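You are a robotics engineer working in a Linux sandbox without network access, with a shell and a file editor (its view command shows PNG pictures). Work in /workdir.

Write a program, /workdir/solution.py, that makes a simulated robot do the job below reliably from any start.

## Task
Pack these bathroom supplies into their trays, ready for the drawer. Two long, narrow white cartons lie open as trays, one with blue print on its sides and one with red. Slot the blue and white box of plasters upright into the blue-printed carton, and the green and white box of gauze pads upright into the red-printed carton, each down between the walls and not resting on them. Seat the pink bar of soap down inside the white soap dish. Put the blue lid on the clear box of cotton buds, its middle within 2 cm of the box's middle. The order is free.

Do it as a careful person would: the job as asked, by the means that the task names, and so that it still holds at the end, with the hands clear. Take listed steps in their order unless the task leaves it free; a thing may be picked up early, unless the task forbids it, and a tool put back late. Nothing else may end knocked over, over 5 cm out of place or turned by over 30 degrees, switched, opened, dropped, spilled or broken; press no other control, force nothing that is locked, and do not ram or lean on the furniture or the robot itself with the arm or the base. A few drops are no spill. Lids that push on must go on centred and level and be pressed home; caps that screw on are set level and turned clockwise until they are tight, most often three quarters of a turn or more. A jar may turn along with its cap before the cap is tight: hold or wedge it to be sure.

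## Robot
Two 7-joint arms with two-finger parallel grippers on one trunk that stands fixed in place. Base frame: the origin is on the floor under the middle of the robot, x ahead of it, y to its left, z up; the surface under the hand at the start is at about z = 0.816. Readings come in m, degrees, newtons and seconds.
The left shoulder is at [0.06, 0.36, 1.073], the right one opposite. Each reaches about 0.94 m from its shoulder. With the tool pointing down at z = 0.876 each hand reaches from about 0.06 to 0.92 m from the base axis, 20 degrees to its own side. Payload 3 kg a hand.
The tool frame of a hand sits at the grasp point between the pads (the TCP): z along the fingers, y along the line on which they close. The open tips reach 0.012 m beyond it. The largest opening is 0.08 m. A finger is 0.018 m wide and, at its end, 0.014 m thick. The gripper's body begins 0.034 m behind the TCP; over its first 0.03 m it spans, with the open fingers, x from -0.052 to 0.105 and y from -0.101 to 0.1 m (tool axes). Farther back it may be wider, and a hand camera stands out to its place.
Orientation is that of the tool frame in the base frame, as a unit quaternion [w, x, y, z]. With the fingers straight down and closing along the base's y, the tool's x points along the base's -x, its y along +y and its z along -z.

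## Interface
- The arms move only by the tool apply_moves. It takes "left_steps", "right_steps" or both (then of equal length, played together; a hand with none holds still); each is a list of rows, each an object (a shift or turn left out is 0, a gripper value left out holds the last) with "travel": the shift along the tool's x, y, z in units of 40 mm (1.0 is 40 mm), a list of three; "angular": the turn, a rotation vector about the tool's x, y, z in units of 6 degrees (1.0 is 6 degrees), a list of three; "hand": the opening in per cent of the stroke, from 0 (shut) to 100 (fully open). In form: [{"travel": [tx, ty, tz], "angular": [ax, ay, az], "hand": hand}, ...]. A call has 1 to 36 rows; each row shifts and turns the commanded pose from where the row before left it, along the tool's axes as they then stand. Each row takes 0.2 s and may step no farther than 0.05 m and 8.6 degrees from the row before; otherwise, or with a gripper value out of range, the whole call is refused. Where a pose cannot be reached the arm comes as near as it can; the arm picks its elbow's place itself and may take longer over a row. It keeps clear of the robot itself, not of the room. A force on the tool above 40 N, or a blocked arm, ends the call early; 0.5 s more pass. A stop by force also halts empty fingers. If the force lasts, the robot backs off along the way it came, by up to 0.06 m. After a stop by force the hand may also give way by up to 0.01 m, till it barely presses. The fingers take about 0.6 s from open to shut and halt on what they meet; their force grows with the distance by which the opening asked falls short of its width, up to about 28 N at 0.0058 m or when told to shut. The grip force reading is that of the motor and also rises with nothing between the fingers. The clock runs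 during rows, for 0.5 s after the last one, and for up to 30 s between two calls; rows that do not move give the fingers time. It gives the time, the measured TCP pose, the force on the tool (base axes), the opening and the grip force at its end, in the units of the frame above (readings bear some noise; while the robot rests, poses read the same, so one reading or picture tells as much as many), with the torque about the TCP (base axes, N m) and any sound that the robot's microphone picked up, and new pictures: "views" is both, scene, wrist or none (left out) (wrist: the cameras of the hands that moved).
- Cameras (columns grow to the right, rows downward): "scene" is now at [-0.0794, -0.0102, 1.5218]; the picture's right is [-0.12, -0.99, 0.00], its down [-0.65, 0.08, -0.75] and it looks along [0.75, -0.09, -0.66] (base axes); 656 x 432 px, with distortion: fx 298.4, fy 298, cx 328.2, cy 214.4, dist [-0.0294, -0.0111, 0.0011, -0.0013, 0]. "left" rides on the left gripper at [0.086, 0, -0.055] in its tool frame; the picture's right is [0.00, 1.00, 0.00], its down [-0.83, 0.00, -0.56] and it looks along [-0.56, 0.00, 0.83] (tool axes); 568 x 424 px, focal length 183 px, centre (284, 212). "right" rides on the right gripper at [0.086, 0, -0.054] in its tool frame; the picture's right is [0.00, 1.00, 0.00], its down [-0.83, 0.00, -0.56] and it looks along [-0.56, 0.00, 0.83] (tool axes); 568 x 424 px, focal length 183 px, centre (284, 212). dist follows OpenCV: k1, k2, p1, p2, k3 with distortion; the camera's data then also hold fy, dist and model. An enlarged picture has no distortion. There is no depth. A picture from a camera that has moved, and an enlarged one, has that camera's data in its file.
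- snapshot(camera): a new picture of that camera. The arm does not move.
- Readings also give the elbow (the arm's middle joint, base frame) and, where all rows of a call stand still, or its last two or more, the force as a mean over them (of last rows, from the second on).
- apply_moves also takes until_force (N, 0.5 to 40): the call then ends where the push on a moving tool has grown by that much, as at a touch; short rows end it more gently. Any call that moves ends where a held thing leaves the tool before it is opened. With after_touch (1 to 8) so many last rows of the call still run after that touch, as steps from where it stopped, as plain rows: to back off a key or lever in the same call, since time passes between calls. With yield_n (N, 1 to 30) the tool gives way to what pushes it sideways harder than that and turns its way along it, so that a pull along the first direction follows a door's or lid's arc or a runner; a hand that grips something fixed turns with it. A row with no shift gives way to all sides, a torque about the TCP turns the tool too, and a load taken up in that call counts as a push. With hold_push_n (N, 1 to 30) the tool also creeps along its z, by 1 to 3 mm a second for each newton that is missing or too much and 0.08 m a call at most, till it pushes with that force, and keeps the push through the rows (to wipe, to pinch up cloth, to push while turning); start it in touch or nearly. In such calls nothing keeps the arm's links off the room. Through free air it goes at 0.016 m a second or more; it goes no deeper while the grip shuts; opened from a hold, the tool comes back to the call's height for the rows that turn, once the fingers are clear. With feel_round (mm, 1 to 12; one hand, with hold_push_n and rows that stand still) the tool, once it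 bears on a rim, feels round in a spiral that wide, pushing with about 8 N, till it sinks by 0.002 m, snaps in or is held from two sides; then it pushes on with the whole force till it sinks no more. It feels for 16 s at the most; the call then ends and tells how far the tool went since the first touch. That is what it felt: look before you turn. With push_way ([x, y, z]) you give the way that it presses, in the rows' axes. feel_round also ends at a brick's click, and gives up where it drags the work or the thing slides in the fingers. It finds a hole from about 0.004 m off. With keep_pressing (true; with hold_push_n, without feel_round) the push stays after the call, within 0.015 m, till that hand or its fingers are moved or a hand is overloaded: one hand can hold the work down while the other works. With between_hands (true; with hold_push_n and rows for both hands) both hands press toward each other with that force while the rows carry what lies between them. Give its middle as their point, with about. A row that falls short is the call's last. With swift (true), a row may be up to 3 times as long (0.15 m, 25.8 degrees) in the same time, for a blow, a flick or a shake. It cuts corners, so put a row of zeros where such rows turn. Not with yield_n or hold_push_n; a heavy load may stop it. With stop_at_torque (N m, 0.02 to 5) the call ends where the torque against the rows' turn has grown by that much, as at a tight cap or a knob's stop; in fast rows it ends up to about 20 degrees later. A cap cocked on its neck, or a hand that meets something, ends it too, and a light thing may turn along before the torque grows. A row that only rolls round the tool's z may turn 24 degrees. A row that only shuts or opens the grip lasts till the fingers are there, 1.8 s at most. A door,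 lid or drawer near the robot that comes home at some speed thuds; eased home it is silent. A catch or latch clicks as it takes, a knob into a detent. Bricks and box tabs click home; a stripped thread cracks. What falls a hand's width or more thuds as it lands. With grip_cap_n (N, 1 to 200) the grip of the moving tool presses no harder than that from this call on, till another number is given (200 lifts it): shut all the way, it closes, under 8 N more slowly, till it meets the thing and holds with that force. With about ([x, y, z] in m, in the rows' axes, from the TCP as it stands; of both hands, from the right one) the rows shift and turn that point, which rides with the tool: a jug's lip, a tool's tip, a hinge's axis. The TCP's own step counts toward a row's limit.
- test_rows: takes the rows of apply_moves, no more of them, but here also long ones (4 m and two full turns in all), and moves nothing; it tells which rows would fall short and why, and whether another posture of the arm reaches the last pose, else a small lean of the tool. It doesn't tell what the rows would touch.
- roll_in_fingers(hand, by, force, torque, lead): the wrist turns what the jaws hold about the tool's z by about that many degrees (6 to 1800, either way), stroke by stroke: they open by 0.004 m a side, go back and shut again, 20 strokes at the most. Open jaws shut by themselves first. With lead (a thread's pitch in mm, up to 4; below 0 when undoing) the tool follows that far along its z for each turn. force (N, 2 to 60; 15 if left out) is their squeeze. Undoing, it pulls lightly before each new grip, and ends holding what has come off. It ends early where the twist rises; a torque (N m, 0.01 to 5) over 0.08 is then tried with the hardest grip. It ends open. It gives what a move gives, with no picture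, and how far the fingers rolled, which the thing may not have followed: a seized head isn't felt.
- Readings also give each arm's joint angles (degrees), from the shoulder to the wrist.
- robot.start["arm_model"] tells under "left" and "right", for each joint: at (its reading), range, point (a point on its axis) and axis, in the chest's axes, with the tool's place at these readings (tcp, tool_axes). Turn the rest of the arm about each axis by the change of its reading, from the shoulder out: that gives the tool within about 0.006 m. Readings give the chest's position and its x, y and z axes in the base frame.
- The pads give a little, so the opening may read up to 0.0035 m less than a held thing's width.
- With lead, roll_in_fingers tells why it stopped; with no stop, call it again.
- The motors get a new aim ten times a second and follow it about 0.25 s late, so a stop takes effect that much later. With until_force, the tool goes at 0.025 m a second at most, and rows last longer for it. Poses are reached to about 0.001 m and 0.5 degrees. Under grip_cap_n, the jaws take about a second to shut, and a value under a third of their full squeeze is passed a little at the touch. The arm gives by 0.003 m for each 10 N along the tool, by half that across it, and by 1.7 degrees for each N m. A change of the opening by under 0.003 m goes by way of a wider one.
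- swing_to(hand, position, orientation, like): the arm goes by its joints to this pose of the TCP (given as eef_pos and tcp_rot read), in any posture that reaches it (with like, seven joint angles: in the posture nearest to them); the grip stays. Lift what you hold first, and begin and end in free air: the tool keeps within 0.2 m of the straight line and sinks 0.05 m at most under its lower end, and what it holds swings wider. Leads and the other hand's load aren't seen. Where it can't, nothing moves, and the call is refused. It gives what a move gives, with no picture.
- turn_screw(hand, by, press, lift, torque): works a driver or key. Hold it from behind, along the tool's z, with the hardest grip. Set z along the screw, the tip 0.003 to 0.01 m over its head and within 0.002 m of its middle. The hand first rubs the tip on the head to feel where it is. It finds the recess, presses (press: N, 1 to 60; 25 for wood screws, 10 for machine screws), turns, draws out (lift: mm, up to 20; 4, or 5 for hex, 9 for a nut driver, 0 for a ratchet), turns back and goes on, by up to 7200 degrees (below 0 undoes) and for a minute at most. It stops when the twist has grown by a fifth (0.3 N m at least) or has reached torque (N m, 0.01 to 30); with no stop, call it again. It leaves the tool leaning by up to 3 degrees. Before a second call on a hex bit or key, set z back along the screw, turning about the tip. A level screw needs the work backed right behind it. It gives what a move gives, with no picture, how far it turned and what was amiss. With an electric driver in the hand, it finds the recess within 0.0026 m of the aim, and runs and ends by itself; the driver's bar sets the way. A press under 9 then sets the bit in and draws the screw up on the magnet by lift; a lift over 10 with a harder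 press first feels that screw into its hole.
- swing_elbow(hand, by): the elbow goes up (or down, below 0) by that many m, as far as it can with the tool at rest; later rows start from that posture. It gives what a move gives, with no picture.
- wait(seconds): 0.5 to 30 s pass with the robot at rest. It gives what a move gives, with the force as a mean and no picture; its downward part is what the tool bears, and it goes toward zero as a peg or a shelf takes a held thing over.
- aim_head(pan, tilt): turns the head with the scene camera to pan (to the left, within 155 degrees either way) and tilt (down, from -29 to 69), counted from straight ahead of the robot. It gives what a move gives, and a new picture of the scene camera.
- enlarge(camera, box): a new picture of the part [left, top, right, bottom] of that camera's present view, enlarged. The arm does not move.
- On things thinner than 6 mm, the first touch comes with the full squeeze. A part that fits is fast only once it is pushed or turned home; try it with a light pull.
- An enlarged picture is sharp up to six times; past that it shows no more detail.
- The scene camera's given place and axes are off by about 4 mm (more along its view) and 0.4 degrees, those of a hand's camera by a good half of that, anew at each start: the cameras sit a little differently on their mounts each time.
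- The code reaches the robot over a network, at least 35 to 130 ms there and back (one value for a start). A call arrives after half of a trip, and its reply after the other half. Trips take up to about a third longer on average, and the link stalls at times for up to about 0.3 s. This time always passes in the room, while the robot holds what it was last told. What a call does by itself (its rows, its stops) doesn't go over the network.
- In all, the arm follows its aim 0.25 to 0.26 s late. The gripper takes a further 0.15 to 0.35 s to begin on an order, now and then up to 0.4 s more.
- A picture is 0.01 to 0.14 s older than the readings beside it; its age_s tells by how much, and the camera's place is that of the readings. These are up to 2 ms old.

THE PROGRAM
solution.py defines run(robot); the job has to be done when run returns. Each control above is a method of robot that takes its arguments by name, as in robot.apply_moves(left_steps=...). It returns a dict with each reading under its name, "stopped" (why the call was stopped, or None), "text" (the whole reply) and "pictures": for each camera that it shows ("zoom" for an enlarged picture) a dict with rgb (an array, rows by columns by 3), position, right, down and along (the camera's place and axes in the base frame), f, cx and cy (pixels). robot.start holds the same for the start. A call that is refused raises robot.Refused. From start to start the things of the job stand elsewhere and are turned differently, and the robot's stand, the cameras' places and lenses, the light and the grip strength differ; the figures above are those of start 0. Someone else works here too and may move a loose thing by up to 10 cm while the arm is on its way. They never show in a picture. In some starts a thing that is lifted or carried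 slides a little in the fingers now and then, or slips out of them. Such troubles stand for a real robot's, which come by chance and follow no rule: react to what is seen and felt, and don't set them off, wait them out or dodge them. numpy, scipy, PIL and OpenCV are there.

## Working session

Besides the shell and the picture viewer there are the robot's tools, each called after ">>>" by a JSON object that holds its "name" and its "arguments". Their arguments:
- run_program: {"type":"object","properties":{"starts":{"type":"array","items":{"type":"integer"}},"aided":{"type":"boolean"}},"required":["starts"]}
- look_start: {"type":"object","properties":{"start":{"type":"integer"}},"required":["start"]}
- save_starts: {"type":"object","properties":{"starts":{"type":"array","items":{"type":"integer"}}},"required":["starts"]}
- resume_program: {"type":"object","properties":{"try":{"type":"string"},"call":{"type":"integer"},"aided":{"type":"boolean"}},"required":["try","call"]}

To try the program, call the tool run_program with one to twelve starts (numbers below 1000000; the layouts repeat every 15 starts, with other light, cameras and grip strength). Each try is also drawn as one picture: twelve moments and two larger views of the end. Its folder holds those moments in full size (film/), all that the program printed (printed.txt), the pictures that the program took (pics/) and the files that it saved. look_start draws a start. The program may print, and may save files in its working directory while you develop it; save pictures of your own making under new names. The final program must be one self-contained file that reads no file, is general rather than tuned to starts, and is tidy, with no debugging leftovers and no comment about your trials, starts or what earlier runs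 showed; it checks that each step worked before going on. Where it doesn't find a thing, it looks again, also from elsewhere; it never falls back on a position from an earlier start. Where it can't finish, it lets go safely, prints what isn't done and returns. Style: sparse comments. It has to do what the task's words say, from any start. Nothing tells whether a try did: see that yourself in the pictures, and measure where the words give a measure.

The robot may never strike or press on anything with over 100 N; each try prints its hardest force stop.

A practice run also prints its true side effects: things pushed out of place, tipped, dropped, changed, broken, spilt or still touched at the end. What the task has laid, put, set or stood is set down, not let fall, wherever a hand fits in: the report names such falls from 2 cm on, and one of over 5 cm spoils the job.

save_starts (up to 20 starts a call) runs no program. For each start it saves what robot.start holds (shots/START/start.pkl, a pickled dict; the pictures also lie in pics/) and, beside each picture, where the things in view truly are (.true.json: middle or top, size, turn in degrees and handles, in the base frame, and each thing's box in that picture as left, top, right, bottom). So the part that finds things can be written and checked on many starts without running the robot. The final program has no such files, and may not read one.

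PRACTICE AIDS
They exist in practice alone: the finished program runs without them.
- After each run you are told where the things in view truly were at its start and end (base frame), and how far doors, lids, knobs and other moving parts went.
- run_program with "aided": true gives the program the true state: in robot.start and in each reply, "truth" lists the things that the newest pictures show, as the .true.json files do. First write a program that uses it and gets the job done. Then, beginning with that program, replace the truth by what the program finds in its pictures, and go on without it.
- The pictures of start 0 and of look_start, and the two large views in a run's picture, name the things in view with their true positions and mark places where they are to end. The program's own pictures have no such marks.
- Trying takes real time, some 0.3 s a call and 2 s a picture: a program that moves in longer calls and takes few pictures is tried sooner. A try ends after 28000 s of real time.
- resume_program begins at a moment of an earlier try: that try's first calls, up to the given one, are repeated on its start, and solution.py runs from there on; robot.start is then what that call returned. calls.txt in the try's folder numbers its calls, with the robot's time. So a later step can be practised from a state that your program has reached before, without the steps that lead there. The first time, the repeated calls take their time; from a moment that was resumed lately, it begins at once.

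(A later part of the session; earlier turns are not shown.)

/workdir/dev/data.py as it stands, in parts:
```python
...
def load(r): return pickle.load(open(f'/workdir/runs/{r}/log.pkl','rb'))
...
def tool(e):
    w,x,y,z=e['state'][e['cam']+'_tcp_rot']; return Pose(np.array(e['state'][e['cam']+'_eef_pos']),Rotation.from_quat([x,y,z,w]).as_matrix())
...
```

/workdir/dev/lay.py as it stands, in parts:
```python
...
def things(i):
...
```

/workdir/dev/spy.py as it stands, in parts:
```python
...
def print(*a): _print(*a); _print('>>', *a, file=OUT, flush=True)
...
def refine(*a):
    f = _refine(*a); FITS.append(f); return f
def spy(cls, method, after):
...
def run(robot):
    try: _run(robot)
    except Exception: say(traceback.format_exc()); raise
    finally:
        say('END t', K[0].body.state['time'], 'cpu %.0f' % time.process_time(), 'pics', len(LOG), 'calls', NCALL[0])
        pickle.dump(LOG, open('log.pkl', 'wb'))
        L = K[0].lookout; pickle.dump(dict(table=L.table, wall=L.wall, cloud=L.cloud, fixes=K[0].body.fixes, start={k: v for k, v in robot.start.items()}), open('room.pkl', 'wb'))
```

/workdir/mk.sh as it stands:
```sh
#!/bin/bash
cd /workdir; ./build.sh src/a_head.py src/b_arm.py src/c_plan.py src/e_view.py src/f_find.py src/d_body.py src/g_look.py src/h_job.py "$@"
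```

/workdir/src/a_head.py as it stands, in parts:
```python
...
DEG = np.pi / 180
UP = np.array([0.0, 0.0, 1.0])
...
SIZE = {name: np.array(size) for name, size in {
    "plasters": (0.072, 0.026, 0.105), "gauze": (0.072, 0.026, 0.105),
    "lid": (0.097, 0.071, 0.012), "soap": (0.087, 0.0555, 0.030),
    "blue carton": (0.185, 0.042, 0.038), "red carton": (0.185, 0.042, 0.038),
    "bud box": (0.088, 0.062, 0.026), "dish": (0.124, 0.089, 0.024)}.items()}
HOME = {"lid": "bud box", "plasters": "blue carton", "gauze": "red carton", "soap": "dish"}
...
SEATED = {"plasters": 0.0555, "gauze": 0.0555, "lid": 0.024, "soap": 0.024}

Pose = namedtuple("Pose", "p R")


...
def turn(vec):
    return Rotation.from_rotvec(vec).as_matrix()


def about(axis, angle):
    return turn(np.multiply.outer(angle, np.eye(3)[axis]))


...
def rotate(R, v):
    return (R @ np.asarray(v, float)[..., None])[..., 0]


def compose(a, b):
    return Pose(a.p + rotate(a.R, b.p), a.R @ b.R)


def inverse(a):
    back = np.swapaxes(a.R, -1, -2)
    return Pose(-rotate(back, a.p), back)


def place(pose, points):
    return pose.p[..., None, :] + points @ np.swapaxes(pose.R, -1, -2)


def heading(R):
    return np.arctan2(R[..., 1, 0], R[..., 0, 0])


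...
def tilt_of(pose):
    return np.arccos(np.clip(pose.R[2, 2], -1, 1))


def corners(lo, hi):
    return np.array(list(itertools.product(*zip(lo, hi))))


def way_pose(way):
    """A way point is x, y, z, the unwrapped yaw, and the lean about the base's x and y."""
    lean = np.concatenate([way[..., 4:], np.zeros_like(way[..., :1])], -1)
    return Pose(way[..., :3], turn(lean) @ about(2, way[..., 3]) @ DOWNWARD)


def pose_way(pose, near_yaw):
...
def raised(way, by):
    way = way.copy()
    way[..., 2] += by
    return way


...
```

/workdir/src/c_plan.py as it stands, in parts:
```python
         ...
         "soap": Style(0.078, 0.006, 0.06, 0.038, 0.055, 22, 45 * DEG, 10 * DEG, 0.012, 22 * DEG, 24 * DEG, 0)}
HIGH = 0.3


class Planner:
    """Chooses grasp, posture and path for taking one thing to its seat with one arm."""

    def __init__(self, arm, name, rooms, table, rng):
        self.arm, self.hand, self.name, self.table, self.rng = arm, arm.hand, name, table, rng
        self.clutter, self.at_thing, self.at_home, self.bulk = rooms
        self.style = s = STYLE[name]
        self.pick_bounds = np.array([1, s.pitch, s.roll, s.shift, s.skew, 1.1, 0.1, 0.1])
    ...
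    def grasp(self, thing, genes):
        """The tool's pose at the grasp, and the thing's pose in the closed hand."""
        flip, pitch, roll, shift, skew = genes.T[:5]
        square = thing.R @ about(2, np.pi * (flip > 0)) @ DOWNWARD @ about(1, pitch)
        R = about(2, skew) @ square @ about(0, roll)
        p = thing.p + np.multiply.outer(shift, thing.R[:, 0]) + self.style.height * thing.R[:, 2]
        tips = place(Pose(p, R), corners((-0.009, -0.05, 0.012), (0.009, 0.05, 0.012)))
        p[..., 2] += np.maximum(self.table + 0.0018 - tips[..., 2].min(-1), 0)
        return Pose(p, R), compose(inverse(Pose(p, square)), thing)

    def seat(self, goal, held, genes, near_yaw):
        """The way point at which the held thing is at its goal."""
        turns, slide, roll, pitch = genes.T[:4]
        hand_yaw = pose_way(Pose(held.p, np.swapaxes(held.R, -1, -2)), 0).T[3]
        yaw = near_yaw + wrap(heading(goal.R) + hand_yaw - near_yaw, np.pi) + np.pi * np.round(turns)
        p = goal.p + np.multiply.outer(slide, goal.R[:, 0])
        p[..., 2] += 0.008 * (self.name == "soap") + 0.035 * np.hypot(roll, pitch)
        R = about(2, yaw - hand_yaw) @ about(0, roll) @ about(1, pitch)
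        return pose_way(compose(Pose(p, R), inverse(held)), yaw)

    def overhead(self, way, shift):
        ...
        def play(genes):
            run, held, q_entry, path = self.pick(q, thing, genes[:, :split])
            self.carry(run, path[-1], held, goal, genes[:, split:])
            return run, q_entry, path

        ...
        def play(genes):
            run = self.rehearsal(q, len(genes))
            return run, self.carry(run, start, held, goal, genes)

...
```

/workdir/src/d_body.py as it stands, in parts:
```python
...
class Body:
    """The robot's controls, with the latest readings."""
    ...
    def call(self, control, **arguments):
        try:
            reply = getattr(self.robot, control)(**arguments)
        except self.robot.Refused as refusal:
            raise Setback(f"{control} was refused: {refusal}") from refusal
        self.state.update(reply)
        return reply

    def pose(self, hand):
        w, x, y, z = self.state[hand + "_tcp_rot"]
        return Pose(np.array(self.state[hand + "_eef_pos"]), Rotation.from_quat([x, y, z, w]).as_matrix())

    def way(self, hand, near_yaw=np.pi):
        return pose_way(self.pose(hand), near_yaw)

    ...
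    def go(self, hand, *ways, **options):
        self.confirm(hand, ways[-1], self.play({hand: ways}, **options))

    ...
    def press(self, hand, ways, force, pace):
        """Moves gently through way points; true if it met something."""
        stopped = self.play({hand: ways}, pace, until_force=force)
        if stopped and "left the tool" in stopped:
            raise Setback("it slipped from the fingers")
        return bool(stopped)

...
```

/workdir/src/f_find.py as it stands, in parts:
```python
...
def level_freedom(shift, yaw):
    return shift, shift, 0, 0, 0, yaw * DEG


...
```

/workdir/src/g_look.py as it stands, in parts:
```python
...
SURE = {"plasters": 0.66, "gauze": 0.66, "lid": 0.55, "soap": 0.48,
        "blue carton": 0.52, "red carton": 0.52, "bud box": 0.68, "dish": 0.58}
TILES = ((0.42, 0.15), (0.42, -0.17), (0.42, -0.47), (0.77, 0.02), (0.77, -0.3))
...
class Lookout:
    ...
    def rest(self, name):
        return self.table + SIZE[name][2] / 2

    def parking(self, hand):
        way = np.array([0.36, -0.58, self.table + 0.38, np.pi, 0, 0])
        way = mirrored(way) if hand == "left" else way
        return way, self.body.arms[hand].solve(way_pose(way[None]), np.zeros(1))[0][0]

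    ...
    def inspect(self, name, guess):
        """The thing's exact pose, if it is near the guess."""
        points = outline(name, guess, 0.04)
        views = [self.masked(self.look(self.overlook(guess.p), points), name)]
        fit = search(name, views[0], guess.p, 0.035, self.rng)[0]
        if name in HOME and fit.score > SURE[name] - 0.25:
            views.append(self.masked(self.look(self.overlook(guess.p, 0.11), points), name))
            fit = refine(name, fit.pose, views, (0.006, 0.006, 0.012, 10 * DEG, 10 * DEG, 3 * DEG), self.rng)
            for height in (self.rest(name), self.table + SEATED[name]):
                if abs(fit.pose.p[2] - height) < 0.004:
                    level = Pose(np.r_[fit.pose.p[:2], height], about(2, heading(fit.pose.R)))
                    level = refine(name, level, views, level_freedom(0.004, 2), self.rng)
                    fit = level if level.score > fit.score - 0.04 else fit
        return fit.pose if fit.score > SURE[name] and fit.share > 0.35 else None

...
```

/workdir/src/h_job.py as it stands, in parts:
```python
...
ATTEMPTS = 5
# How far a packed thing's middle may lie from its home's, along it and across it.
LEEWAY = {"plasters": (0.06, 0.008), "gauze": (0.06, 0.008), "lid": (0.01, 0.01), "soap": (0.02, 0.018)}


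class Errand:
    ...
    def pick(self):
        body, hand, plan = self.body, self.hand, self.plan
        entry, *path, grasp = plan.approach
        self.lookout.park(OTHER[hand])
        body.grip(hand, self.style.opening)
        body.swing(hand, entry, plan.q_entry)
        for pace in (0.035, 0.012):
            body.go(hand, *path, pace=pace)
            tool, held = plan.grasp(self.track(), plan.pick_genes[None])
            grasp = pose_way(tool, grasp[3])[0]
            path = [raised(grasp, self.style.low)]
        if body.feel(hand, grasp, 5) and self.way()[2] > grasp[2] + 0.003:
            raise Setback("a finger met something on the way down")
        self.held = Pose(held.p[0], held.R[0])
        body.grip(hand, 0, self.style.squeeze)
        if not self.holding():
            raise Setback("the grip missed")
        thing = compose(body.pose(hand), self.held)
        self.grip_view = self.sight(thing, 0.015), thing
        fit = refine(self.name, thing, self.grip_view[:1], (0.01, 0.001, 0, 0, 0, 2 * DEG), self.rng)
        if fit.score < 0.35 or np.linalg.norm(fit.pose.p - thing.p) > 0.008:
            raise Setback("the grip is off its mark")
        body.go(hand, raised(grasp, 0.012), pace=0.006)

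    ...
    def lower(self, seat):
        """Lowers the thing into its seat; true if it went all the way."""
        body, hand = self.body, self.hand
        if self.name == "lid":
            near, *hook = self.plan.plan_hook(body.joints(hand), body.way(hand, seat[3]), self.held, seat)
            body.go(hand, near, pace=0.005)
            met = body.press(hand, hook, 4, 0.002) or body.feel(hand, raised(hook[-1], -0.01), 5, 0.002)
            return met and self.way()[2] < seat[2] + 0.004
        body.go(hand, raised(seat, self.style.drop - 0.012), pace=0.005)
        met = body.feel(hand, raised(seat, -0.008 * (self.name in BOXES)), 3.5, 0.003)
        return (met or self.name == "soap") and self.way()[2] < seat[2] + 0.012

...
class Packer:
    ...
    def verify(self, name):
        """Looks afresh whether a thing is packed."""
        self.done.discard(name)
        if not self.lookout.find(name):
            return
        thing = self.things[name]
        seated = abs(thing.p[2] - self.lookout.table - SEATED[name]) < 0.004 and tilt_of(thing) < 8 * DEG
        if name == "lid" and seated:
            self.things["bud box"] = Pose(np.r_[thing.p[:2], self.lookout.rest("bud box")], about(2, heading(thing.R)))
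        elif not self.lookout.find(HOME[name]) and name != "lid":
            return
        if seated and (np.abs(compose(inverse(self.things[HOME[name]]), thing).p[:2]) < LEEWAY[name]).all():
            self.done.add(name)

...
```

View /workdir/view/a.png

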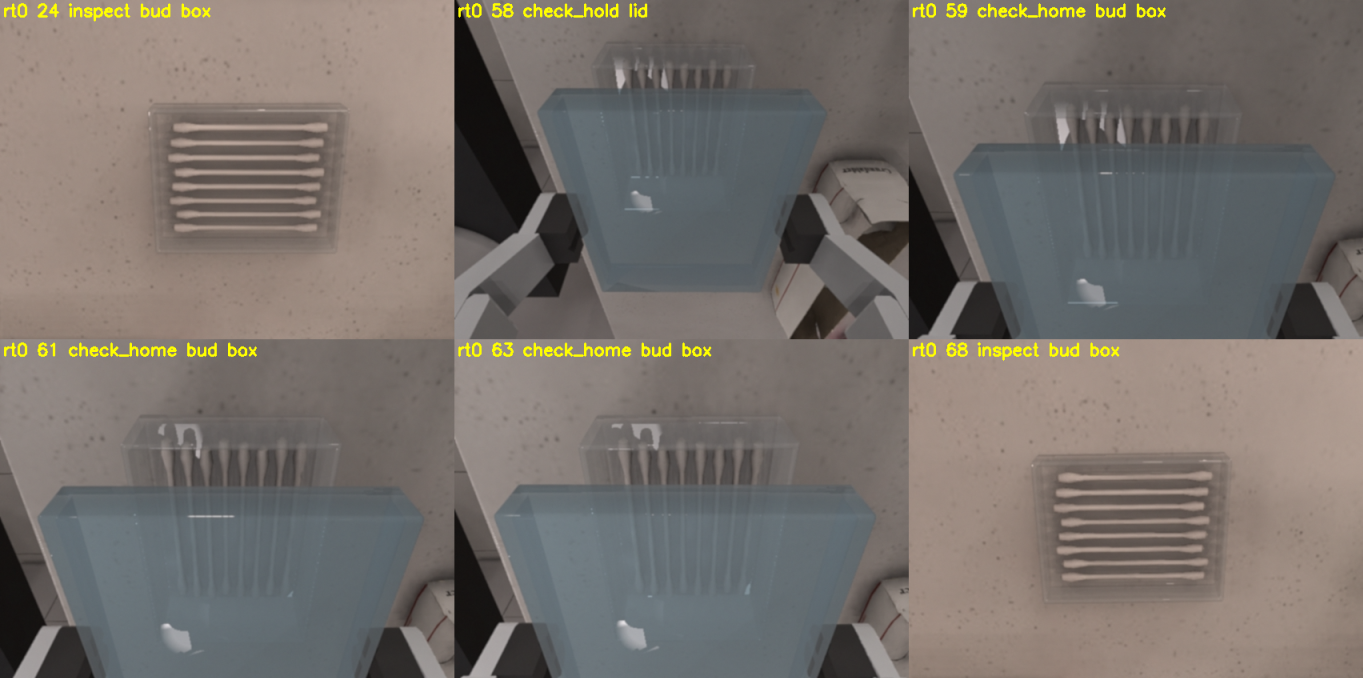

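```bash
cd /workdir && cat build.sh; cat dev/x1.py | head -40; cat > dev/x2.py <<'EOF'

import pickle
np.set_printoptions(precision=1, suppress=True, linewidth=200)
def run(robot):
    room = pickle.load(open('/workdir/runs/015_start0/room.pkl', 'rb')); L = pickle.load(open('/workdir/runs/015_start0/log.pkl', 'rb'))
    now = dict(robot.start); robot.start = room['start']
    b = Body(robot); b.state.update(now); hand = 'left'
    held = Pose(np.array([0.0001, 0, 0.0079]), None)
    box = Pose(*L[59]['things']['bud box'])
    here = b.way(hand); print(here, b.pose(hand))
    lidR = about(2, heading(box.R)); tool = b.pose(hand)
    held = compose(inverse(tool), Pose(tool.p - [0, 0, 0.0079], lidR))
    seat = here.copy(); seat[2] = 0.840 + 0.0079
    signs = np.array([1, -1, 1]); print(box, lidR @ signs)
    corner, tilt = signs * [0.044, 0.031, -0.006], signs[[1, 0, 2]] * [-7 * DEG, 6 * DEG, 0]
    for out, up, share in ((0.005, 0.016, 1), (0.005, 0.0035, 1), (0.003, 0.0035, 1), (0.002, 0.0035, 1), (0.001, 0.0035, 1), (0.0, 0.0035, 1), (-0.001, 0.0035, 1), (-0.002, 0.0035, 1), (-0.003, 0.0035, 1), (-0.003, 0.0035, 0.7), (-0.0025, 0.0035, 0.4), (-0.002, 0.0035, 0.2), (-0.002, 0.0035, 0), (-0.002, 0.001, 0)):
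        R = turn(tilt * share)
        lid = compose(compose(way_pose(seat), held), Pose(corner + signs * [out, out, up] - rotate(R, corner), R))
        w = pose_way(compose(lid, inverse(held)), seat[3])
        st = b.play({hand: [w]}, 0.003)
        r = b.call('snapshot', camera=hand)
        T = {o['name']: o for o in r['truth']}
        print(out, up, share, st, (b.way(hand) - seat)[:3] * 1e3, b.state[hand + '_force'], b.state[hand + '_torque'], [(T[n]['centre'], T[n]['yaw'], T[n].get('tilt')) for n in T if 'cotton' in n])
EOF
./mk.sh dev/x2.py
```

```text
#!/bin/bash
# usage: build.sh parts...
cd /workdir; for f in "$@"; do cat $f; echo; done | python3 -c "
import sys,re
s=sys.stdin.read(); s=re.sub(r'\n{4,}','\n\n\n',s).rstrip('\n')+'\n'; open('solution.py','w').write(s)"
python3 -m py_compile solution.py && wc -l solution.py
np.set_printoptions(precision=4, suppress=True, linewidth=200)
class B2(Body):
    def __init__(s, robot): s.robot, s.state = robot, dict(robot.start)
def run(robot):
    b = B2(robot); h = 'left'; w0 = b.way(h); print(w0)
    def box():
        T = b.call('snapshot', camera=h)['truth']
        return [(o['centre'], o['yaw'], o['tilt']) for n in ('cotton bud box', 'cotton bud box lid') for o in T if o['name'] == n and 'centre' in o]
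    B, L = box(); held = compose(inverse(b.pose(h)), Pose(np.array(L[0]), about(2, L[1] * DEG)))
    for k, (dx, dy, dyaw) in enumerate(((0,0,0),(2,0,0),(-2.5,0,0),(0,2,0),(0,-2.5,0),(2,2,0),(0,0,2),(-2,1,1.5),(1,-2,-1),(-2,-2,-2),(0,0,3.5),(2,-2,2),(3,3,-3))):
        B, L = box(); home = Pose(np.array([B[0][0] + dx * 1e-3, B[0][1] + dy * 1e-3, 0.842]), about(2, (B[1] + dyaw) * DEG))
        s = np.array([(1, 1, 1), (-1, -1, 1), (1, -1, 1), (-1, 1, 1)][k % 4])
        c = np.array([0.044, 0.031, -0.006]) * s; T = about(1, s[0] * 6 * DEG) @ about(0, -s[1] * 7 * DEG)
        def at(out, z, R):
            return pose_way(compose(compose(home, Pose(c * [1, 1, 0] + s * [out, out, z] - R @ c, R)), inverse(held)), w0[3])
        b.go(h, at(0.005, 0.008, T), pace=0.005)
        r = b.play({h: [at(0.005, -0.0045, T), at(-0.003, -0.0045, T), at(-0.0025, -0.0045, turn(turn_vector(T) / 2)), at(-0.002, -0.0045, np.eye(3))]}, 0.002, until_force=4)
        m = b.pose(h).p[2] - at(0, -0.008, np.eye(3))[2]
        w = b.way(h, w0[3]); b.feel(h, raised(w, -0.012), 4, 0.002)
        print((dx, dy, dyaw), bool(r), round(m * 1e3, 1), round((b.pose(h).p[2] - at(0, -0.008, np.eye(3))[2]) * 1e3, 1), B[:2], box())
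        b.go(h, raised(b.way(h, w0[3]), 0.025), pace=0.005)
1390 solution.py
```

>>> {"name": "resume_program", "arguments": {"try": "015_start0", "call": 131, "aided": true}}

```text
start 0: the program ran to its end; ended at 231 s after 28 calls; force stops 0; side effects: buds lid is still touched; picture: runs/016_start0/film.png
truly, at the start (base frame, m): box of plasters middle [0.396, 0.207, 0.868], turned 69.0 degrees; toothpaste box top [0.47, 0.08, 0.819], turned -90.0 degrees; box of gauze pads middle [0.378, 0.081, 0.868], turned -14.0 degrees; toothpaste box top [0.47, -0.2, 0.819], turned -90.0 degrees; bar of soap middle [0.676, -0.086, 0.831], turned -107.0 degrees; soap dish top [0.824, -0.117, 0.826], turned -63.0 degrees; cotton bud box lid middle [0.325, -0.273, 0.822], turned -90.0 degrees; cotton bud box middle [0.36, -0.08, 0.829], turned -90.0 degrees; toothbrush button middle [0.735, -0.23, 0.906], slid to -0.0 (shut 0.0, open 0.002); electric toothbrush middle [0.75, -0.23, 0.923], turned -90.0 degrees; toothbrush middle [0.58, 0.15, 0.824], turned -95.0 degrees; hairbrush middle [0.596, -0.36, 0.836], turned -96.0 degrees; toothbrush middle [0.65, 0.16, 0.824], turned -86.0 degrees; toothpaste box middle [0.47, 0.08, 0.835], turned -90.0 degrees; toothpaste box middle [0.47, -0.2, 0.835], turned -90.0 degrees; tumbler middle [0.78, 0.23, 0.862], turned -90.0 degrees
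truly, at the end (base frame, m): box of plasters middle [0.396, 0.207, 0.868], turned 69.0 degrees; box of gauze pads middle [0.378, 0.081, 0.868], turned -14.0 degrees; toothpaste box top [0.47, -0.2, 0.819], turned -90.0 degrees; bar of soap middle [0.828, -0.119, 0.84], turned -65.0 degrees; soap dish top [0.824, -0.117, 0.826], turned -63.0 degrees; cotton bud box lid middle [0.361, -0.082, 0.841], turned -90.0 degrees; cotton bud box middle [0.36, -0.082, 0.829], turned -90.0 degrees; cotton bud middle [0.358, -0.08, 0.822], turned -90.0 degrees; cotton bud middle [0.364, -0.082, 0.822], turned -90.0 degrees; cotton bud middle [0.351, -0.083, 0.822], turned -90.0 degrees; cotton bud middle [0.37, -0.083, 0.822], turned -90.0 degrees; cotton bud middle [0.345, -0.082, 0.822], turned -90.0 degrees; cotton bud middle [0.377, -0.08, 0.822], turned -90.0 degrees; cotton bud middle [0.338, -0.08, 0.822], turned -90.0 degrees; cotton bud middle [0.383, -0.082, 0.822], turned -90.0 degrees; toothpaste box middle [0.47, -0.2, 0.835], turned -90.0 degrees
truly, parts that move: toothbrush button slides from 0 (shut) to 2 (open) mm: -0 at the start, -0 to -0 on the way, -0 at the end; hair dryer switch slides from 0 (shut) to 16 (open) mm: 0 at the start, 0 to 0 on the way, 0 at the end; top supply drawer slides from 0 (shut) to 400 (open) mm: 0 at the start, 0 to 0 on the way, 0 at the end
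[0.369, -0.074, 0.864], -89.0, 10), ([0.36, -0.08, 0.829], -90.0, 0), ([0.339, -0.079, 0.822], -90.0, 30)]
0.005 0.0035 1 None [ 7.1  7.1 12.1] [1.3, -0.2, -0.1] [0.0, 0.01, 0.0] [([0.369, -0.073, 0.852], -89.0, 10), ([0.36, -0.08, 0.829], -90.0, 0), ([0.339, -0.079, 0.822], -90.0, 30)]
0.003 0.0035 1 None [ 4.7  5.6 11.3] [-0.8, 0.3, 0.2] [0.03, -0.01, 0.03] [([0.366, -0.075, 0.851], -89.0, 10), ([0.36, -0.08, 0.829], -90.0, 0), ([0.339, -0.079, 0.822], -90.0, 30)]
0.002 0.0035 1 None [ 4.2  3.5 12.4] [-0.1, 1.1, -0.2] [0.0, -0.02, -0.01] [([0.366, -0.077, 0.852], -89.0, 10), ([0.36, -0.08, 0.829], -90.0, 0), ([0.339, -0.079, 0.822], -90.0, 30)]
0.001 0.0035 1 None [ 3.3  2.7 11.4] [0.1, -0.5, 0.6] [0.0, -0.03, 0.0] [([0.365, -0.078, 0.851], -89.0, 10), ([0.36, -0.08, 0.829], -90.0, 0), ([0.339, -0.079, 0.822], -90.0, 30)]
0.0 0.0035 1 None [ 2.1  2.1 11.9] [-0.2, -0.7, -0.6] [0.0, -0.01, 0.02] [([0.364, -0.078, 0.852], -89.0, 10), ([0.36, -0.08, 0.829], -90.0, 0), ([0.339, -0.079, 0.822], -90.0, 30)]
-0.001 0.0035 1 None [ 1.   0.8 11.7] [-1.3, -0.7, -0.6] [0.0, -0.02, 0.04] [([0.363, -0.08, 0.852], -89.0, 10), ([0.36, -0.08, 0.829], -90.0, 0), ([0.339, -0.079, 0.822], -90.0, 30)]
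-0.002 0.0035 1 None [ 0.7 -0.1 11.7] [-0.4, 0.0, -0.7] [0.02, -0.04, 0.01] [([0.362, -0.081, 0.852], -89.0, 10), ([0.36, -0.08, 0.829], -90.0, 0), ([0.339, -0.079, 0.822], -90.0, 30)]
-0.003 0.0035 1 None [-0.8 -1.2 11.6] [0.2, 0.2, -0.4] [0.02, -0.01, 0.03] [([0.361, -0.082, 0.852], -89.0, 10), ([0.36, -0.081, 0.829], -90.0, 0), ([0.338, -0.08, 0.822], -90.0, 30)]
-0.003 0.0035 0.7 None [-1.8 -2.1  9.1] [0.1, -0.7, 0.6] [0.03, 0.04, -0.01] [([0.36, -0.083, 0.849], -89.0, 8), ([0.36, -0.082, 0.829], -90.0, 0), ([0.338, -0.081, 0.822], -90.0, 30)]
-0.0025 0.0035 0.4 None [-1.7 -1.6  7. ] [0.3, -0.6, -0.2] [0.0, -0.01, -0.02] [([0.361, -0.082, 0.847], -89.0, 4), ([0.36, -0.082, 0.829], -90.0, 0), ([0.338, -0.081, 0.822], -90.0, 30)]
-0.002 0.0035 0.2 None [-1.7 -1.7  5.3] [-0.2, -0.1, -0.2] [-0.02, 0.02, 0.04] [([0.361, -0.082, 0.845], -90.0, 3), ([0.36, -0.082, 0.829], -90.0, 0), ([0.338, -0.081, 0.822], -90.0, 30)]
-0.002 0.0035 0 None [-2.2 -2.2  3.5] [0.3, 0.8, -0.2] [0.0, -0.03, 0.01] [([0.36, -0.082, 0.844], -89.0, 1), ([0.36, -0.082, 0.829], -90.0, 0), ([0.383, -0.082, 0.822], -90.0, 30)]
-0.002 0.001 0 None [-2.1 -1.8  1.3] [-0.8, -0.8, -0.5] [0.02, -0.03, -0.01] [([0.361, -0.082, 0.841], -90.0, 1), ([0.36, -0.082, 0.829], -90.0, 0), ([0.383, -0.082, 0.822], -90.0, 30)]
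```

```bash
cd /workdir && sed -i 's/signs = np.array(\[1, -1, 1\])/signs = np.array([-1, 1, 1])/; s/if .cotton. in n\]/if "bud box" in n]/' dev/x2.py && ./mk.sh dev/x2.py
```

```text
1390 solution.py
```

>>> {"name": "resume_program", "arguments": {"try": "015_start0", "call": 131, "aided": true}}

```text
start 0: the program ran to its end; ended at 231 s after 28 calls; force stops 0; side effects: buds lid is still touched; picture: runs/017_start0/film.png
truly, at the start (base frame, m): box of plasters middle [0.396, 0.207, 0.868], turned 69.0 degrees; toothpaste box top [0.47, 0.08, 0.819], turned -90.0 degrees; box of gauze pads middle [0.378, 0.081, 0.868], turned -14.0 degrees; toothpaste box top [0.47, -0.2, 0.819], turned -90.0 degrees; bar of soap middle [0.676, -0.086, 0.831], turned -107.0 degrees; soap dish top [0.824, -0.117, 0.826], turned -63.0 degrees; cotton bud box lid middle [0.325, -0.273, 0.822], turned -90.0 degrees; cotton bud box middle [0.36, -0.08, 0.829], turned -90.0 degrees; toothbrush button middle [0.735, -0.23, 0.906], slid to -0.0 (shut 0.0, open 0.002); electric toothbrush middle [0.75, -0.23, 0.923], turned -90.0 degrees; toothbrush middle [0.58, 0.15, 0.824], turned -95.0 degrees; hairbrush middle [0.596, -0.36, 0.836], turned -96.0 degrees; toothbrush middle [0.65, 0.16, 0.824], turned -86.0 degrees; toothpaste box middle [0.47, 0.08, 0.835], turned -90.0 degrees; toothpaste box middle [0.47, -0.2, 0.835], turned -90.0 degrees; tumbler middle [0.78, 0.23, 0.862], turned -90.0 degrees
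truly, at the end (base frame, m): box of plasters middle [0.396, 0.207, 0.868], turned 69.0 degrees; box of gauze pads middle [0.378, 0.081, 0.868], turned -14.0 degrees; toothpaste box top [0.47, -0.2, 0.819], turned -90.0 degrees; bar of soap middle [0.828, -0.119, 0.84], turned -65.0 degrees; soap dish top [0.824, -0.117, 0.826], turned -63.0 degrees; cotton bud box lid middle [0.364, -0.078, 0.842], turned -89.0 degrees; cotton bud box middle [0.365, -0.077, 0.829], turned -89.0 degrees; cotton bud middle [0.363, -0.076, 0.822], turned -89.0 degrees; cotton bud middle [0.369, -0.077, 0.822], turned -90.0 degrees; cotton bud middle [0.356, -0.079, 0.822], turned -90.0 degrees; cotton bud middle [0.376, -0.079, 0.822], turned -90.0 degrees; cotton bud middle [0.35, -0.077, 0.822], turned -90.0 degrees; cotton bud middle [0.382, -0.075, 0.822], turned -90.0 degrees; cotton bud middle [0.343, -0.076, 0.822], turned -90.0 degrees; cotton bud middle [0.388, -0.077, 0.822], turned -90.0 degrees; toothpaste box middle [0.47, -0.2, 0.835], turned -90.0 degrees
truly, parts that move: toothbrush button slides from 0 (shut) to 2 (open) mm: -0 at the start, -0 to -0 on the way, -0 at the end
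[ 0.4 -0.1  0.9  1.6 -0.  -0. ] Pose(p=array([ 0.4, -0.1,  0.9]), R=array([[-0.,  1.,  0.],
       [ 1.,  0., -0.],
       [-0.,  0., -1.]]))
Pose(p=array([ 0.4, -0.1,  0.8]), R=array([[-0., -1.,  0.],
       [ 1., -0.,  0.],
       [ 0.,  0.,  1.]])) [-1. -1.  1.]
0.005 0.016 1 None [-7.1 -6.8 23.8] [-0.3, -0.1, -0.1] [0.01, 0.02, -0.01] [([0.356, -0.086, 0.864], -89.0, 8), ([0.36, -0.08, 0.829], -90.0, 0)]
0.005 0.0035 1 None [-7.4 -6.4 11.7] [0.1, 0.0, -0.5] [0.05, -0.01, 0.0] [([0.356, -0.086, 0.852], -89.0, 8), ([0.36, -0.08, 0.829], -90.0, 0)]
0.003 0.0035 1 None [-5.1 -5.  11.6] [0.6, 0.8, 0.3] [0.01, -0.02, 0.0] [([0.358, -0.084, 0.852], -89.0, 8), ([0.36, -0.08, 0.829], -90.0, 0)]
0.002 0.0035 1 None [-4.9 -3.9 11.9] [0.0, 0.3, 0.1] [0.0, 0.04, 0.05] [([0.359, -0.083, 0.852], -89.0, 8), ([0.36, -0.08, 0.829], -90.0, 0)]
0.001 0.0035 1 None [-2.7 -3.3 11.7] [0.5, 0.9, 0.1] [-0.02, 0.01, 0.0] [([0.361, -0.082, 0.852], -89.0, 8), ([0.361, -0.08, 0.829], -89.0, 0)]
0.0 0.0035 1 None [-2.3 -2.  12.6] [0.5, -0.4, -0.6] [-0.01, 0.01, 0.0] [([0.361, -0.081, 0.853], -90.0, 8), ([0.361, -0.08, 0.829], -89.0, 0)]
-0.001 0.0035 1 None [-0.8 -0.8 11.1] [-0.6, -0.8, -0.4] [0.0, 0.0, -0.02] [([0.363, -0.08, 0.851], -89.0, 9), ([0.362, -0.08, 0.829], -89.0, 0)]
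-0.002 0.0035 1 None [-0.6  0.1 12.1] [-0.7, 0.3, -0.2] [-0.02, 0.0, 0.01] [([0.363, -0.079, 0.852], -89.0, 8), ([0.362, -0.079, 0.829], -89.0, 0)]
-0.003 0.0035 1 None [ 0.5  1.8 11.6] [-0.4, -0.4, 0.4] [0.01, 0.01, -0.01] [([0.364, -0.077, 0.852], -89.0, 8), ([0.364, -0.077, 0.829], -90.0, 0)]
-0.003 0.0035 0.7 None [2.1 1.7 8.8] [-0.3, 0.2, 0.4] [0.0, -0.03, 0.03] [([0.366, -0.078, 0.849], -89.0, 6), ([0.365, -0.077, 0.829], -90.0, 0)]
-0.0025 0.0035 0.4 None [1.7 1.7 6.9] [0.1, -0.6, -0.1] [0.0, -0.02, 0.0] [([0.365, -0.078, 0.847], -89.0, 3), ([0.365, -0.077, 0.829], -89.0, 0)]
-0.002 0.0035 0.2 None [1.6 1.8 5.6] [0.3, -0.3, 0.6] [-0.01, 0.0, -0.01] [([0.364, -0.078, 0.846], -90.0, 1), ([0.365, -0.077, 0.829], -89.0, 0)]
-0.002 0.0035 0 None [1.8 1.9 2.9] [-0.4, -0.3, -0.4] [0.01, 0.03, 0.0] [([0.364, -0.078, 0.843], -89.0, 1), ([0.365, -0.077, 0.829], -89.0, 0)]
-0.002 0.001 0 None [1.8 2.1 1.7] [0.2, 0.2, 0.2] [-0.03, -0.03, -0.02] [([0.364, -0.078, 0.842], -89.0, 1), ([0.365, -0.077, 0.829], -89.0, 0)]
```

```bash
cd /workdir && cat > solution.py <<'EOF'
def run(robot):
    print(robot.start['text'][:1500])
    print([(o['name'], o.get('centre'), o.get('yaw'), o.get('tilt')) for o in robot.snapshot(camera='left')['truth'] if 'bud box' in o['name']])
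EOF
```

```text
(no output)
```

>>> {"name": "resume_program", "arguments": {"try": "015_start0", "call": 133, "aided": true}}

```text
start 0: the program ran to its end; ended at 217 s after 1 calls; force stops 0; side effects: buds lid is still touched; picture: runs/018_start0/film.png
truly, at the start (base frame, m): box of plasters middle [0.396, 0.207, 0.868], turned 69.0 degrees; toothpaste box top [0.47, 0.08, 0.819], turned -90.0 degrees; box of gauze pads middle [0.378, 0.081, 0.868], turned -14.0 degrees; toothpaste box top [0.47, -0.2, 0.819], turned -90.0 degrees; bar of soap middle [0.676, -0.086, 0.831], turned -107.0 degrees; soap dish top [0.824, -0.117, 0.826], turned -63.0 degrees; cotton bud box lid middle [0.325, -0.273, 0.822], turned -90.0 degrees; cotton bud box middle [0.36, -0.08, 0.829], turned -90.0 degrees; toothbrush button middle [0.735, -0.23, 0.906], slid to -0.0 (shut 0.0, open 0.002); electric toothbrush middle [0.75, -0.23, 0.923], turned -90.0 degrees; toothbrush middle [0.58, 0.15, 0.824], turned -95.0 degrees; hairbrush middle [0.596, -0.36, 0.836], turned -96.0 degrees; toothbrush middle [0.65, 0.16, 0.824], turned -86.0 degrees; toothpaste box middle [0.47, 0.08, 0.835], turned -90.0 degrees; toothpaste box middle [0.47, -0.2, 0.835], turned -90.0 degrees; tumbler middle [0.78, 0.23, 0.862], turned -90.0 degrees
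truly, at the end (base frame, m): box of plasters middle [0.396, 0.207, 0.868], turned 69.0 degrees; box of gauze pads middle [0.378, 0.081, 0.868], turned -14.0 degrees; toothpaste box top [0.47, -0.2, 0.819], turned -90.0 degrees; bar of soap middle [0.828, -0.119, 0.84], turned -65.0 degrees; soap dish top [0.824, -0.117, 0.826], turned -63.0 degrees; cotton bud box lid middle [0.363, -0.079, 0.852], turned -89.0 degrees; cotton bud box middle [0.363, -0.078, 0.829], turned -89.0 degrees; cotton bud middle [0.361, -0.077, 0.822], turned -89.0 degrees; cotton bud middle [0.367, -0.078, 0.822], turned -89.0 degrees; cotton bud middle [0.354, -0.08, 0.822], turned -89.0 degrees; cotton bud middle [0.374, -0.08, 0.822], turned -89.0 degrees; cotton bud middle [0.348, -0.078, 0.822], turned -89.0 degrees; cotton bud middle [0.38, -0.076, 0.822], turned -89.0 degrees; cotton bud middle [0.342, -0.077, 0.822], turned -89.0 degrees; cotton bud middle [0.386, -0.078, 0.822], turned -89.0 degrees; toothpaste box middle [0.47, -0.2, 0.835], turned -90.0 degrees
truly, parts that move: toothbrush button slides from 0 (shut) to 2 (open) mm: -0 at the start, -0 to -0 on the way, -0 at the end
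time: 216.7
left_eef_pos: [0.3621, -0.0792, 0.8601]
left_tcp_rot: [0.008, 0.703, 0.708, 0.065]
left_force: [0.0, 0.7, -0.1]
left_torque: [-0.03, 0.02, -0.03]
left_grip_width: 0.0704
left_finger_force: 21.8
left_joint angles: [57.5, 17.6, -1.0, 130.1, -13.0, 33.6, -22.0]
left_elbow: [0.1546, 0.2144, 1.3488]
right_eef_pos: [0.3603, -0.5799, 1.1961]
right_tcp_rot: [-0.001, -0.001, 1.0, 0.001]
right_force: [0.5, -0.6, 0.5]
right_torque: [-0.01, 0.04, 0.01]
right_grip_width: 0.08
right_finger_force: 0.0
right_joint angles: [-37.9, -33.9, 1.2, 132.8, 0.7, 81.2, -37.1]
right_elbow: [-0.026, -0.2933, 1.381]
left joints allow a turn about the tool's z of: [220.0, -190.0]
chest position: [0.0003, 0.0001, 1.0731]
chest axes: [[1.0, 0.0, -0.0001], [0.0, 1.0, 0.0], [0.0001, 0.0, 1.0]]
head pan, tilt: [-12.0, 46.9]
stopped in row 15 (left hand): the force on the tool changed by as much as was asked; the commanded pose now lies on the row's line, as far along as the tool got
[('cotton bud box lid', [0.363, -0.079, 0.852], -89.0, 7), ('cotton bud box', [0.363, -0.078, 0.829], -89.0, 0)]
```

```bash
cd /workdir && cat > dev/x2.py <<'EOF'

import pickle
np.set_printoptions(precision=1, suppress=True, linewidth=200)
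def run(robot):
    room = pickle.load(open('/workdir/runs/015_start0/room.pkl', 'rb')); L = pickle.load(open('/workdir/runs/015_start0/log.pkl', 'rb'))
    now = dict(robot.start); robot.start = room['start']
    b = Body(robot); b.state.update(now); hand = 'left'
    box = Pose(*L[59]['things']['bud box'])
    here = b.way(hand)
    lidR = about(2, heading(box.R)); tool = b.pose(hand)
    held = compose(inverse(tool), Pose(tool.p - [0, 0, 0.0079], lidR))
    signs = np.array([-1, 1, 1])
    def truth():
        T = {o['name']: o for o in b.call('snapshot', camera=hand)['truth']}
        return [(T[n]['centre'], T[n]['yaw'], T[n].get('tilt')) for n in ('cotton bud box', 'cotton bud box lid')]
    for lift, force in ((0.03, 4), (0.03, 2), (0, 4), (0, 4), (0, 8), (0, 8), (0, 15), (0, None), (0, None)):
        B = truth()[0]
        seat = here.copy(); seat[2] = 0.840 + 0.0079 + lift; seat[:2] = np.array(B[0][:2]) + [0.0016, 0]
        corner, tilt = signs * [0.044, 0.031, -0.006], signs[[1, 0, 2]] * [-7 * DEG, 6 * DEG, 0]
        W = []
        for out, up, share in ((0.005, 0.016, 1), (0.005, 0.0035, 1), (-0.003, 0.0035, 1), (-0.002, 0.0035, 0)):
            R = turn(tilt * share)
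            lid = compose(compose(way_pose(seat), held), Pose(corner + signs * [out, out, up] - rotate(R, corner), R))
            W.append(pose_way(compose(lid, inverse(held)), seat[3]))
        b.go(hand, W[0], pace=0.005)
        st = b.play({hand: W[1:]}, 0.002, **({'until_force': force} if force else {}))
        print(lift, force, st and st[:20], (b.way(hand) - seat)[:3] * 1e3, b.state[hand + '_force'], B, truth())
        b.go(hand, raised(b.way(hand), 0.02), pace=0.005)
EOF
./mk.sh dev/x2.py
```

```text
1395 solution.py
```

>>> {"name": "resume_program", "arguments": {"try": "015_start0", "call": 131, "aided": true}}

```text
start 0: the program ran to its end; ended at 284 s after 45 calls; force stops 0; side effects: buds lid is still touched; picture: runs/019_start0/film.png
truly, at the start (base frame, m): box of plasters middle [0.396, 0.207, 0.868], turned 69.0 degrees; toothpaste box top [0.47, 0.08, 0.819], turned -90.0 degrees; box of gauze pads middle [0.378, 0.081, 0.868], turned -14.0 degrees; toothpaste box top [0.47, -0.2, 0.819], turned -90.0 degrees; bar of soap middle [0.676, -0.086, 0.831], turned -107.0 degrees; soap dish top [0.824, -0.117, 0.826], turned -63.0 degrees; cotton bud box lid middle [0.325, -0.273, 0.822], turned -90.0 degrees; cotton bud box middle [0.36, -0.08, 0.829], turned -90.0 degrees; toothbrush button middle [0.735, -0.23, 0.906], slid to -0.0 (shut 0.0, open 0.002); electric toothbrush middle [0.75, -0.23, 0.923], turned -90.0 degrees; toothbrush middle [0.58, 0.15, 0.824], turned -95.0 degrees; hairbrush middle [0.596, -0.36, 0.836], turned -96.0 degrees; toothbrush middle [0.65, 0.16, 0.824], turned -86.0 degrees; toothpaste box middle [0.47, 0.08, 0.835], turned -90.0 degrees; toothpaste box middle [0.47, -0.2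, 0.835], turned -90.0 degrees; tumbler middle [0.78, 0.23, 0.862], turned -90.0 degrees
truly, at the end (base frame, m): box of plasters middle [0.396, 0.207, 0.868], turned 69.0 degrees; box of gauze pads middle [0.378, 0.081, 0.868], turned -14.0 degrees; toothpaste box top [0.47, -0.2, 0.819], turned -90.0 degrees; bar of soap middle [0.828, -0.119, 0.84], turned -65.0 degrees; soap dish top [0.824, -0.117, 0.826], turned -63.0 degrees; cotton bud box lid middle [0.383, -0.069, 0.863], turned -90.0 degrees; cotton bud box middle [0.382, -0.069, 0.829], turned -90.0 degrees; cotton bud middle [0.386, -0.069, 0.822], turned -90.0 degrees; cotton bud middle [0.379, -0.068, 0.822], turned -90.0 degrees; cotton bud middle [0.393, -0.071, 0.822], turned -90.0 degrees; cotton bud middle [0.373, -0.071, 0.822], turned -90.0 degrees; cotton bud middle [0.366, -0.069, 0.822], turned -90.0 degrees; cotton bud middle [0.4, -0.068, 0.822], turned -90.0 degrees; cotton bud middle [0.36, -0.068, 0.822], turned -90.0 degrees; cotton bud middle [0.406, -0.069, 0.822], turned -90.0 degrees; toothpaste box middle [0.47, -0.2, 0.835], turned -90.0 degrees
truly, parts that move: toothbrush button slides from 0 (shut) to 2 (open) mm: -0 at the start, -0 to -0 on the way, -0 at the end
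0.03 4 None [0.7 2.5 4.2] [0.0, 0.5, 0.4] ([0.36, -0.08, 0.829], -90.0, 0) [([0.36, -0.08, 0.829], -90.0, 0), ([0.363, -0.078, 0.874], -89.0, 1)]
0.03 2 None [2.  2.2 3.5] [0.5, 0.9, 0.1] ([0.36, -0.08, 0.829], -90.0, 0) [([0.36, -0.08, 0.829], -90.0, 0), ([0.364, -0.078, 0.873], -90.0, 1)]
0 4 stopped in row 15 (l [ 0.7  0.7 10.8] [0.1, -0.4, 0.5] ([0.36, -0.08, 0.829], -90.0, 0) [([0.362, -0.079, 0.829], -89.0, 0), ([0.363, -0.079, 0.851], -89.0, 7)]
0 4 None [2.2 1.6 3.7] [-0.3, 0.3, -0.5] ([0.362, -0.079, 0.829], -89.0, 0) [([0.365, -0.078, 0.829], -89.0, 0), ([0.366, -0.078, 0.844], -89.0, 1)]
0 8 stopped in row 14 (l [ 1.5  0.5 11.5] [0.4, 0.2, 0.7] ([0.365, -0.078, 0.829], -89.0, 0) [([0.368, -0.077, 0.829], -89.0, 0), ([0.369, -0.077, 0.852], -89.0, 7)]
0 8 stopped in row 15 (l [ 0.2  1.3 10.9] [0.8, 0.5, -0.2] ([0.368, -0.077, 0.829], -89.0, 0) [([0.371, -0.075, 0.829], -90.0, 0), ([0.37, -0.075, 0.851], -89.0, 7)]
0 15 None [2.3 2.3 4.2] [0.7, -0.7, -1.3] ([0.371, -0.075, 0.829], -90.0, 0) [([0.375, -0.073, 0.829], -89.0, 0), ([0.375, -0.073, 0.844], -89.0, 1)]
0 None None [2.6 2.4 2.6] [0.1, -0.1, 0.4] ([0.375, -0.073, 0.829], -89.0, 0) [([0.379, -0.071, 0.829], -89.0, 0), ([0.379, -0.071, 0.843], -89.0, 1)]
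0 None None [2.1 1.7 3.7] [0.2, -1.0, -0.4] ([0.379, -0.071, 0.829], -89.0, 0) [([0.382, -0.069, 0.829], -90.0, 0), ([0.383, -0.069, 0.844], -90.0, 1)]
```

```bash
cd /workdir && python3 - <<'EOF'
import re
def sub(f,a,b):
    s=open(f).read(); assert s.count(a)==1,(f,a,s.count(a)); open(f,'w').write(s.replace(a,b))
sub('src/c_plan.py','''        for out, up, share in ((0.005, 0.016, 1), (0.005, 0.0035, 1), (-0.003, 0.0035, 1), (-0.002, 0.0035, 0)):
''','''        for out, up, share in HOOK:
''')
sub('src/c_plan.py','''HIGH = 0.3
''','''HIGH = 0.3
# Steps of hooking the lid on: its low corner's place beyond and above its seat, and the share of the tilt.
HOOK = ((0.005, 0.016, 1), (0.005, 0.0035, 1), (-0.004, 0.0035, 1), (-0.0027, 0.0035, 1), (-0.0027, 0.0035, 0))


def tips_over(tool, level):
    """The tool's pose, raised as far as needed to keep the finger tips over a level."""
    tips = place(tool, corners((-0.009, -0.05, 0.012), (0.009, 0.05, 0.012)))
    return Pose(tool.p + np.multiply.outer(np.maximum(level - tips[..., 2].min(-1), 0), UP), tool.R)
''')
sub('src/c_plan.py','''        tips = place(Pose(p, R), corners((-0.009, -0.05, 0.012), (0.009, 0.05, 0.012)))
        p[..., 2] += np.maximum(self.table + 0.0018 - tips[..., 2].min(-1), 0)
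        return Pose(p, R), compose(inverse(Pose(p, square)), thing)
''','''        tool = tips_over(Pose(p, R), self.table + 0.0018)
        return tool, compose(inverse(Pose(tool.p, square)), thing)
''')
sub('src/c_plan.py','''        p[..., 2] += 0.008 * (self.name == "soap") + 0.035 * np.hypot(roll, pitch)
        R = about(2, yaw - hand_yaw) @ about(0, roll) @ about(1, pitch)
        return pose_way(compose(Pose(p, R), inverse(held)), yaw)
''','''        p[..., 2] += 0.03 * np.hypot(roll, pitch)
        R = about(2, yaw - hand_yaw) @ about(0, roll) @ about(1, pitch)
        floor = self.table + 0.001 + SIZE["dish"][2] * (self.name == "soap")
        return pose_way(tips_over(compose(Pose(p, R), inverse(held)), floor), yaw)
''')
sub('src/h_job.py','''met = body.press(hand, hook, 4, 0.002) or''','''met = body.press(hand, hook, 14, 0.002) or''')
sub('src/h_job.py','''# How far a packed thing's middle may lie from its home's, along it and across it.
LEEWAY = {"plasters": (0.06, 0.008), "gauze": (0.06, 0.008), "lid": (0.01, 0.01), "soap": (0.02, 0.018)}
''','')
sub('src/a_head.py','''
Pose = namedtuple''','''# How far its middle may lie from its home's, along that and across it.
LEEWAY = {"plasters": (0.06, 0.008), "gauze": (0.06, 0.008), "lid": (0.01, 0.01), "soap": (0.02, 0.018)}

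Pose = namedtuple''')
sub('src/g_look.py','''            for height in (self.rest(name), self.table + SEATED[name]):
                if abs(fit.pose.p[2] - height) < 0.004:
                    level = Pose(np.r_[fit.pose.p[:2], height], about(2, heading(fit.pose.R)))
                    level = refine(name, level, views, level_freedom(0.004, 2), self.rng)
                    fit = level if level.score > fit.score - 0.04 else fit
''','''            height = self.table + SEATED[name] if self.over_home(name, fit.pose) else self.rest(name)
            if abs(fit.pose.p[2] - height) < 0.006:
                level = Pose(np.r_[fit.pose.p[:2], height], about(2, heading(fit.pose.R)))
                level = refine(name, level, views, level_freedom(0.004, 2), self.rng)
                fit = level if level.score > fit.score - 0.12 else fit
''')
sub('src/g_look.py','''    def parking(self, hand):''','''    def over_home(self, name, pose):
        home = self.things.get(HOME[name])
        return home is not None and (np.abs(compose(inverse(home), pose).p[:2]) < LEEWAY[name]).all()

    def parking(self, hand):''')
sub('src/h_job.py','''        if seated and (np.abs(compose(inverse(self.things[HOME[name]]), thing).p[:2]) < LEEWAY[name]).all():
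''','''        if seated and self.lookout.over_home(name, thing):
''')
sub('src/h_job.py','''        seated = abs(thing.p[2] - self.lookout.table - SEATED[name]) < 0.004 and tilt_of(thing) < 8 * DEG
''','''        seated = (abs(thing.p[2] - self.lookout.table - SEATED[name]) < 0.004
                  and tilt_of(thing) < (20 if name == "soap" else 8) * DEG)
''')
sub('src/h_job.py','''(0.01, 0.001, 0, 0, 0, 2 * DEG), self.rng)
        if fit.score < 0.35 or np.linalg.norm(fit.pose.p - thing.p) > 0.008:''','''(0.01, 0.001, 0.002, 0, 0, 2 * DEG), self.rng)
        if fit.score < 0.3 or np.linalg.norm(fit.pose.p - thing.p) > 0.008:''')
sub('src/g_look.py','"bud box": 0.68','"bud box": 0.6')
sub('dev/spy.py','''    except Exception''','''    except Exception''')
EOF
python3 dev/t1.py above "bud box"; python3 dev/t1.py drop; cat dev/t13.py | head -30; grep -n "FITS\[-2:\]" dev/spy.py
```

```text
('above', 'bud box') mean [ 0.3   0.8  -0.01] sd [1.1  0.63 0.31] max [1.94 1.96 0.65] score 0.74..0.93 share 1.00 rival 0.70 t 0.3
('drop', 'dish') mean [ 0.08 -0.34  0.2 ] sd [1.18 1.01 0.9 ] max [2.46 2.13 2.24] score 0.70..0.94 share 0.25 rival 0.00 t 0.1
('drop', 'bud box') mean [-1.06  0.98 -0.36] sd [1.18 0.95 2.06] max [2.81 3.15 4.63] score 0.57..0.92 share 0.17 rival 0.00 t 0.1
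('drop', 'red carton') mean [-1.42  0.18  1.58] sd [0.5  1.55 0.95] max [2.31 2.44 2.84] score 0.56..0.90 share 0.33 rival 0.00 t 0.0
('drop', 'blue carton') mean [0.41 0.22 0.3 ] sd [0.67 0.84 0.75] max [1.21 1.63 2.17] score 0.54..0.93 share 0.26 rival 0.00 t 0.0
exec(open('/workdir/dev/t1.py').read().split("if __name__")[0])
R={}
for r in RUNS:
    L=load(r)
    for e in L:
        kind,_,n=e['tag'].partition(' ')
        if kind=='drop':
            t=tpose(e,n); v=mk(e,n,{h:k for k,h in HOME.items()}[n])
            R.setdefault((n,'true'),[]).append(refine(n,nudged(t,np.r_[rng.normal(0,.001,2),0,0,0,0]),[v],level_freedom(0.002,1.5),rng).score)
            for k in range(6):
                a=rng.uniform(0,6.3); d=rng.uniform(0.015,0.08)
                f=refine(n,nudged(t,np.r_[d*np.cos(a),d*np.sin(a),0,0,0,rng.normal(0,0.2)]),[v],level_freedom(0.002,1.5),rng)
                if f.share>0.1: R.setdefault((n,'moved'),[]).append(f.score)
        if e['tag']=='final lid':
            t=tpose(e,'bud box'); v=mk(e,'bud box'); f=refine('bud box',nudged(t,np.array([.002,.002,0,0,0,0])),[v],level_freedom(0.003,3),rng); R.setdefault(('under lid',''),[]).append(f.score)
        if e['tag']=='above lid':
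            t=tpose(e,'lid'); v=mk(e,'bud box'); f=refine('bud box',Pose(t.p+[0,0,.007],t.R),[v],level_freedom(0.003,3),rng); R.setdefault(('under lid','none'),[]).append(f.score)
        if e['tag'] in('final soap','final gauze','final plasters'):
            h=HOME[n]; t=tpose(e,h); v=mk(e,h,n); f=search(h,v,t.p,0.03,rng)[0]; R.setdefault((h,'filled'),[]).append(f.score); R.setdefault((h,'filled share'),[]).append(f.share); R.setdefault((h,'filled err'),[]).append(np.linalg.norm(f.pose.p-t.p)*1e3)
for k,a in sorted(R.items()): print(k,np.percentile(a,[0,10,50,90,100]))
53:        say(f'  {method} #{len(LOG) - 1} c{NCALL[0]}', after(self, r, *a, **k), ' '.join(f'{f.score:.2f}/{f.share:.2f}' for f in FITS[-2:])); del FITS[:]
```

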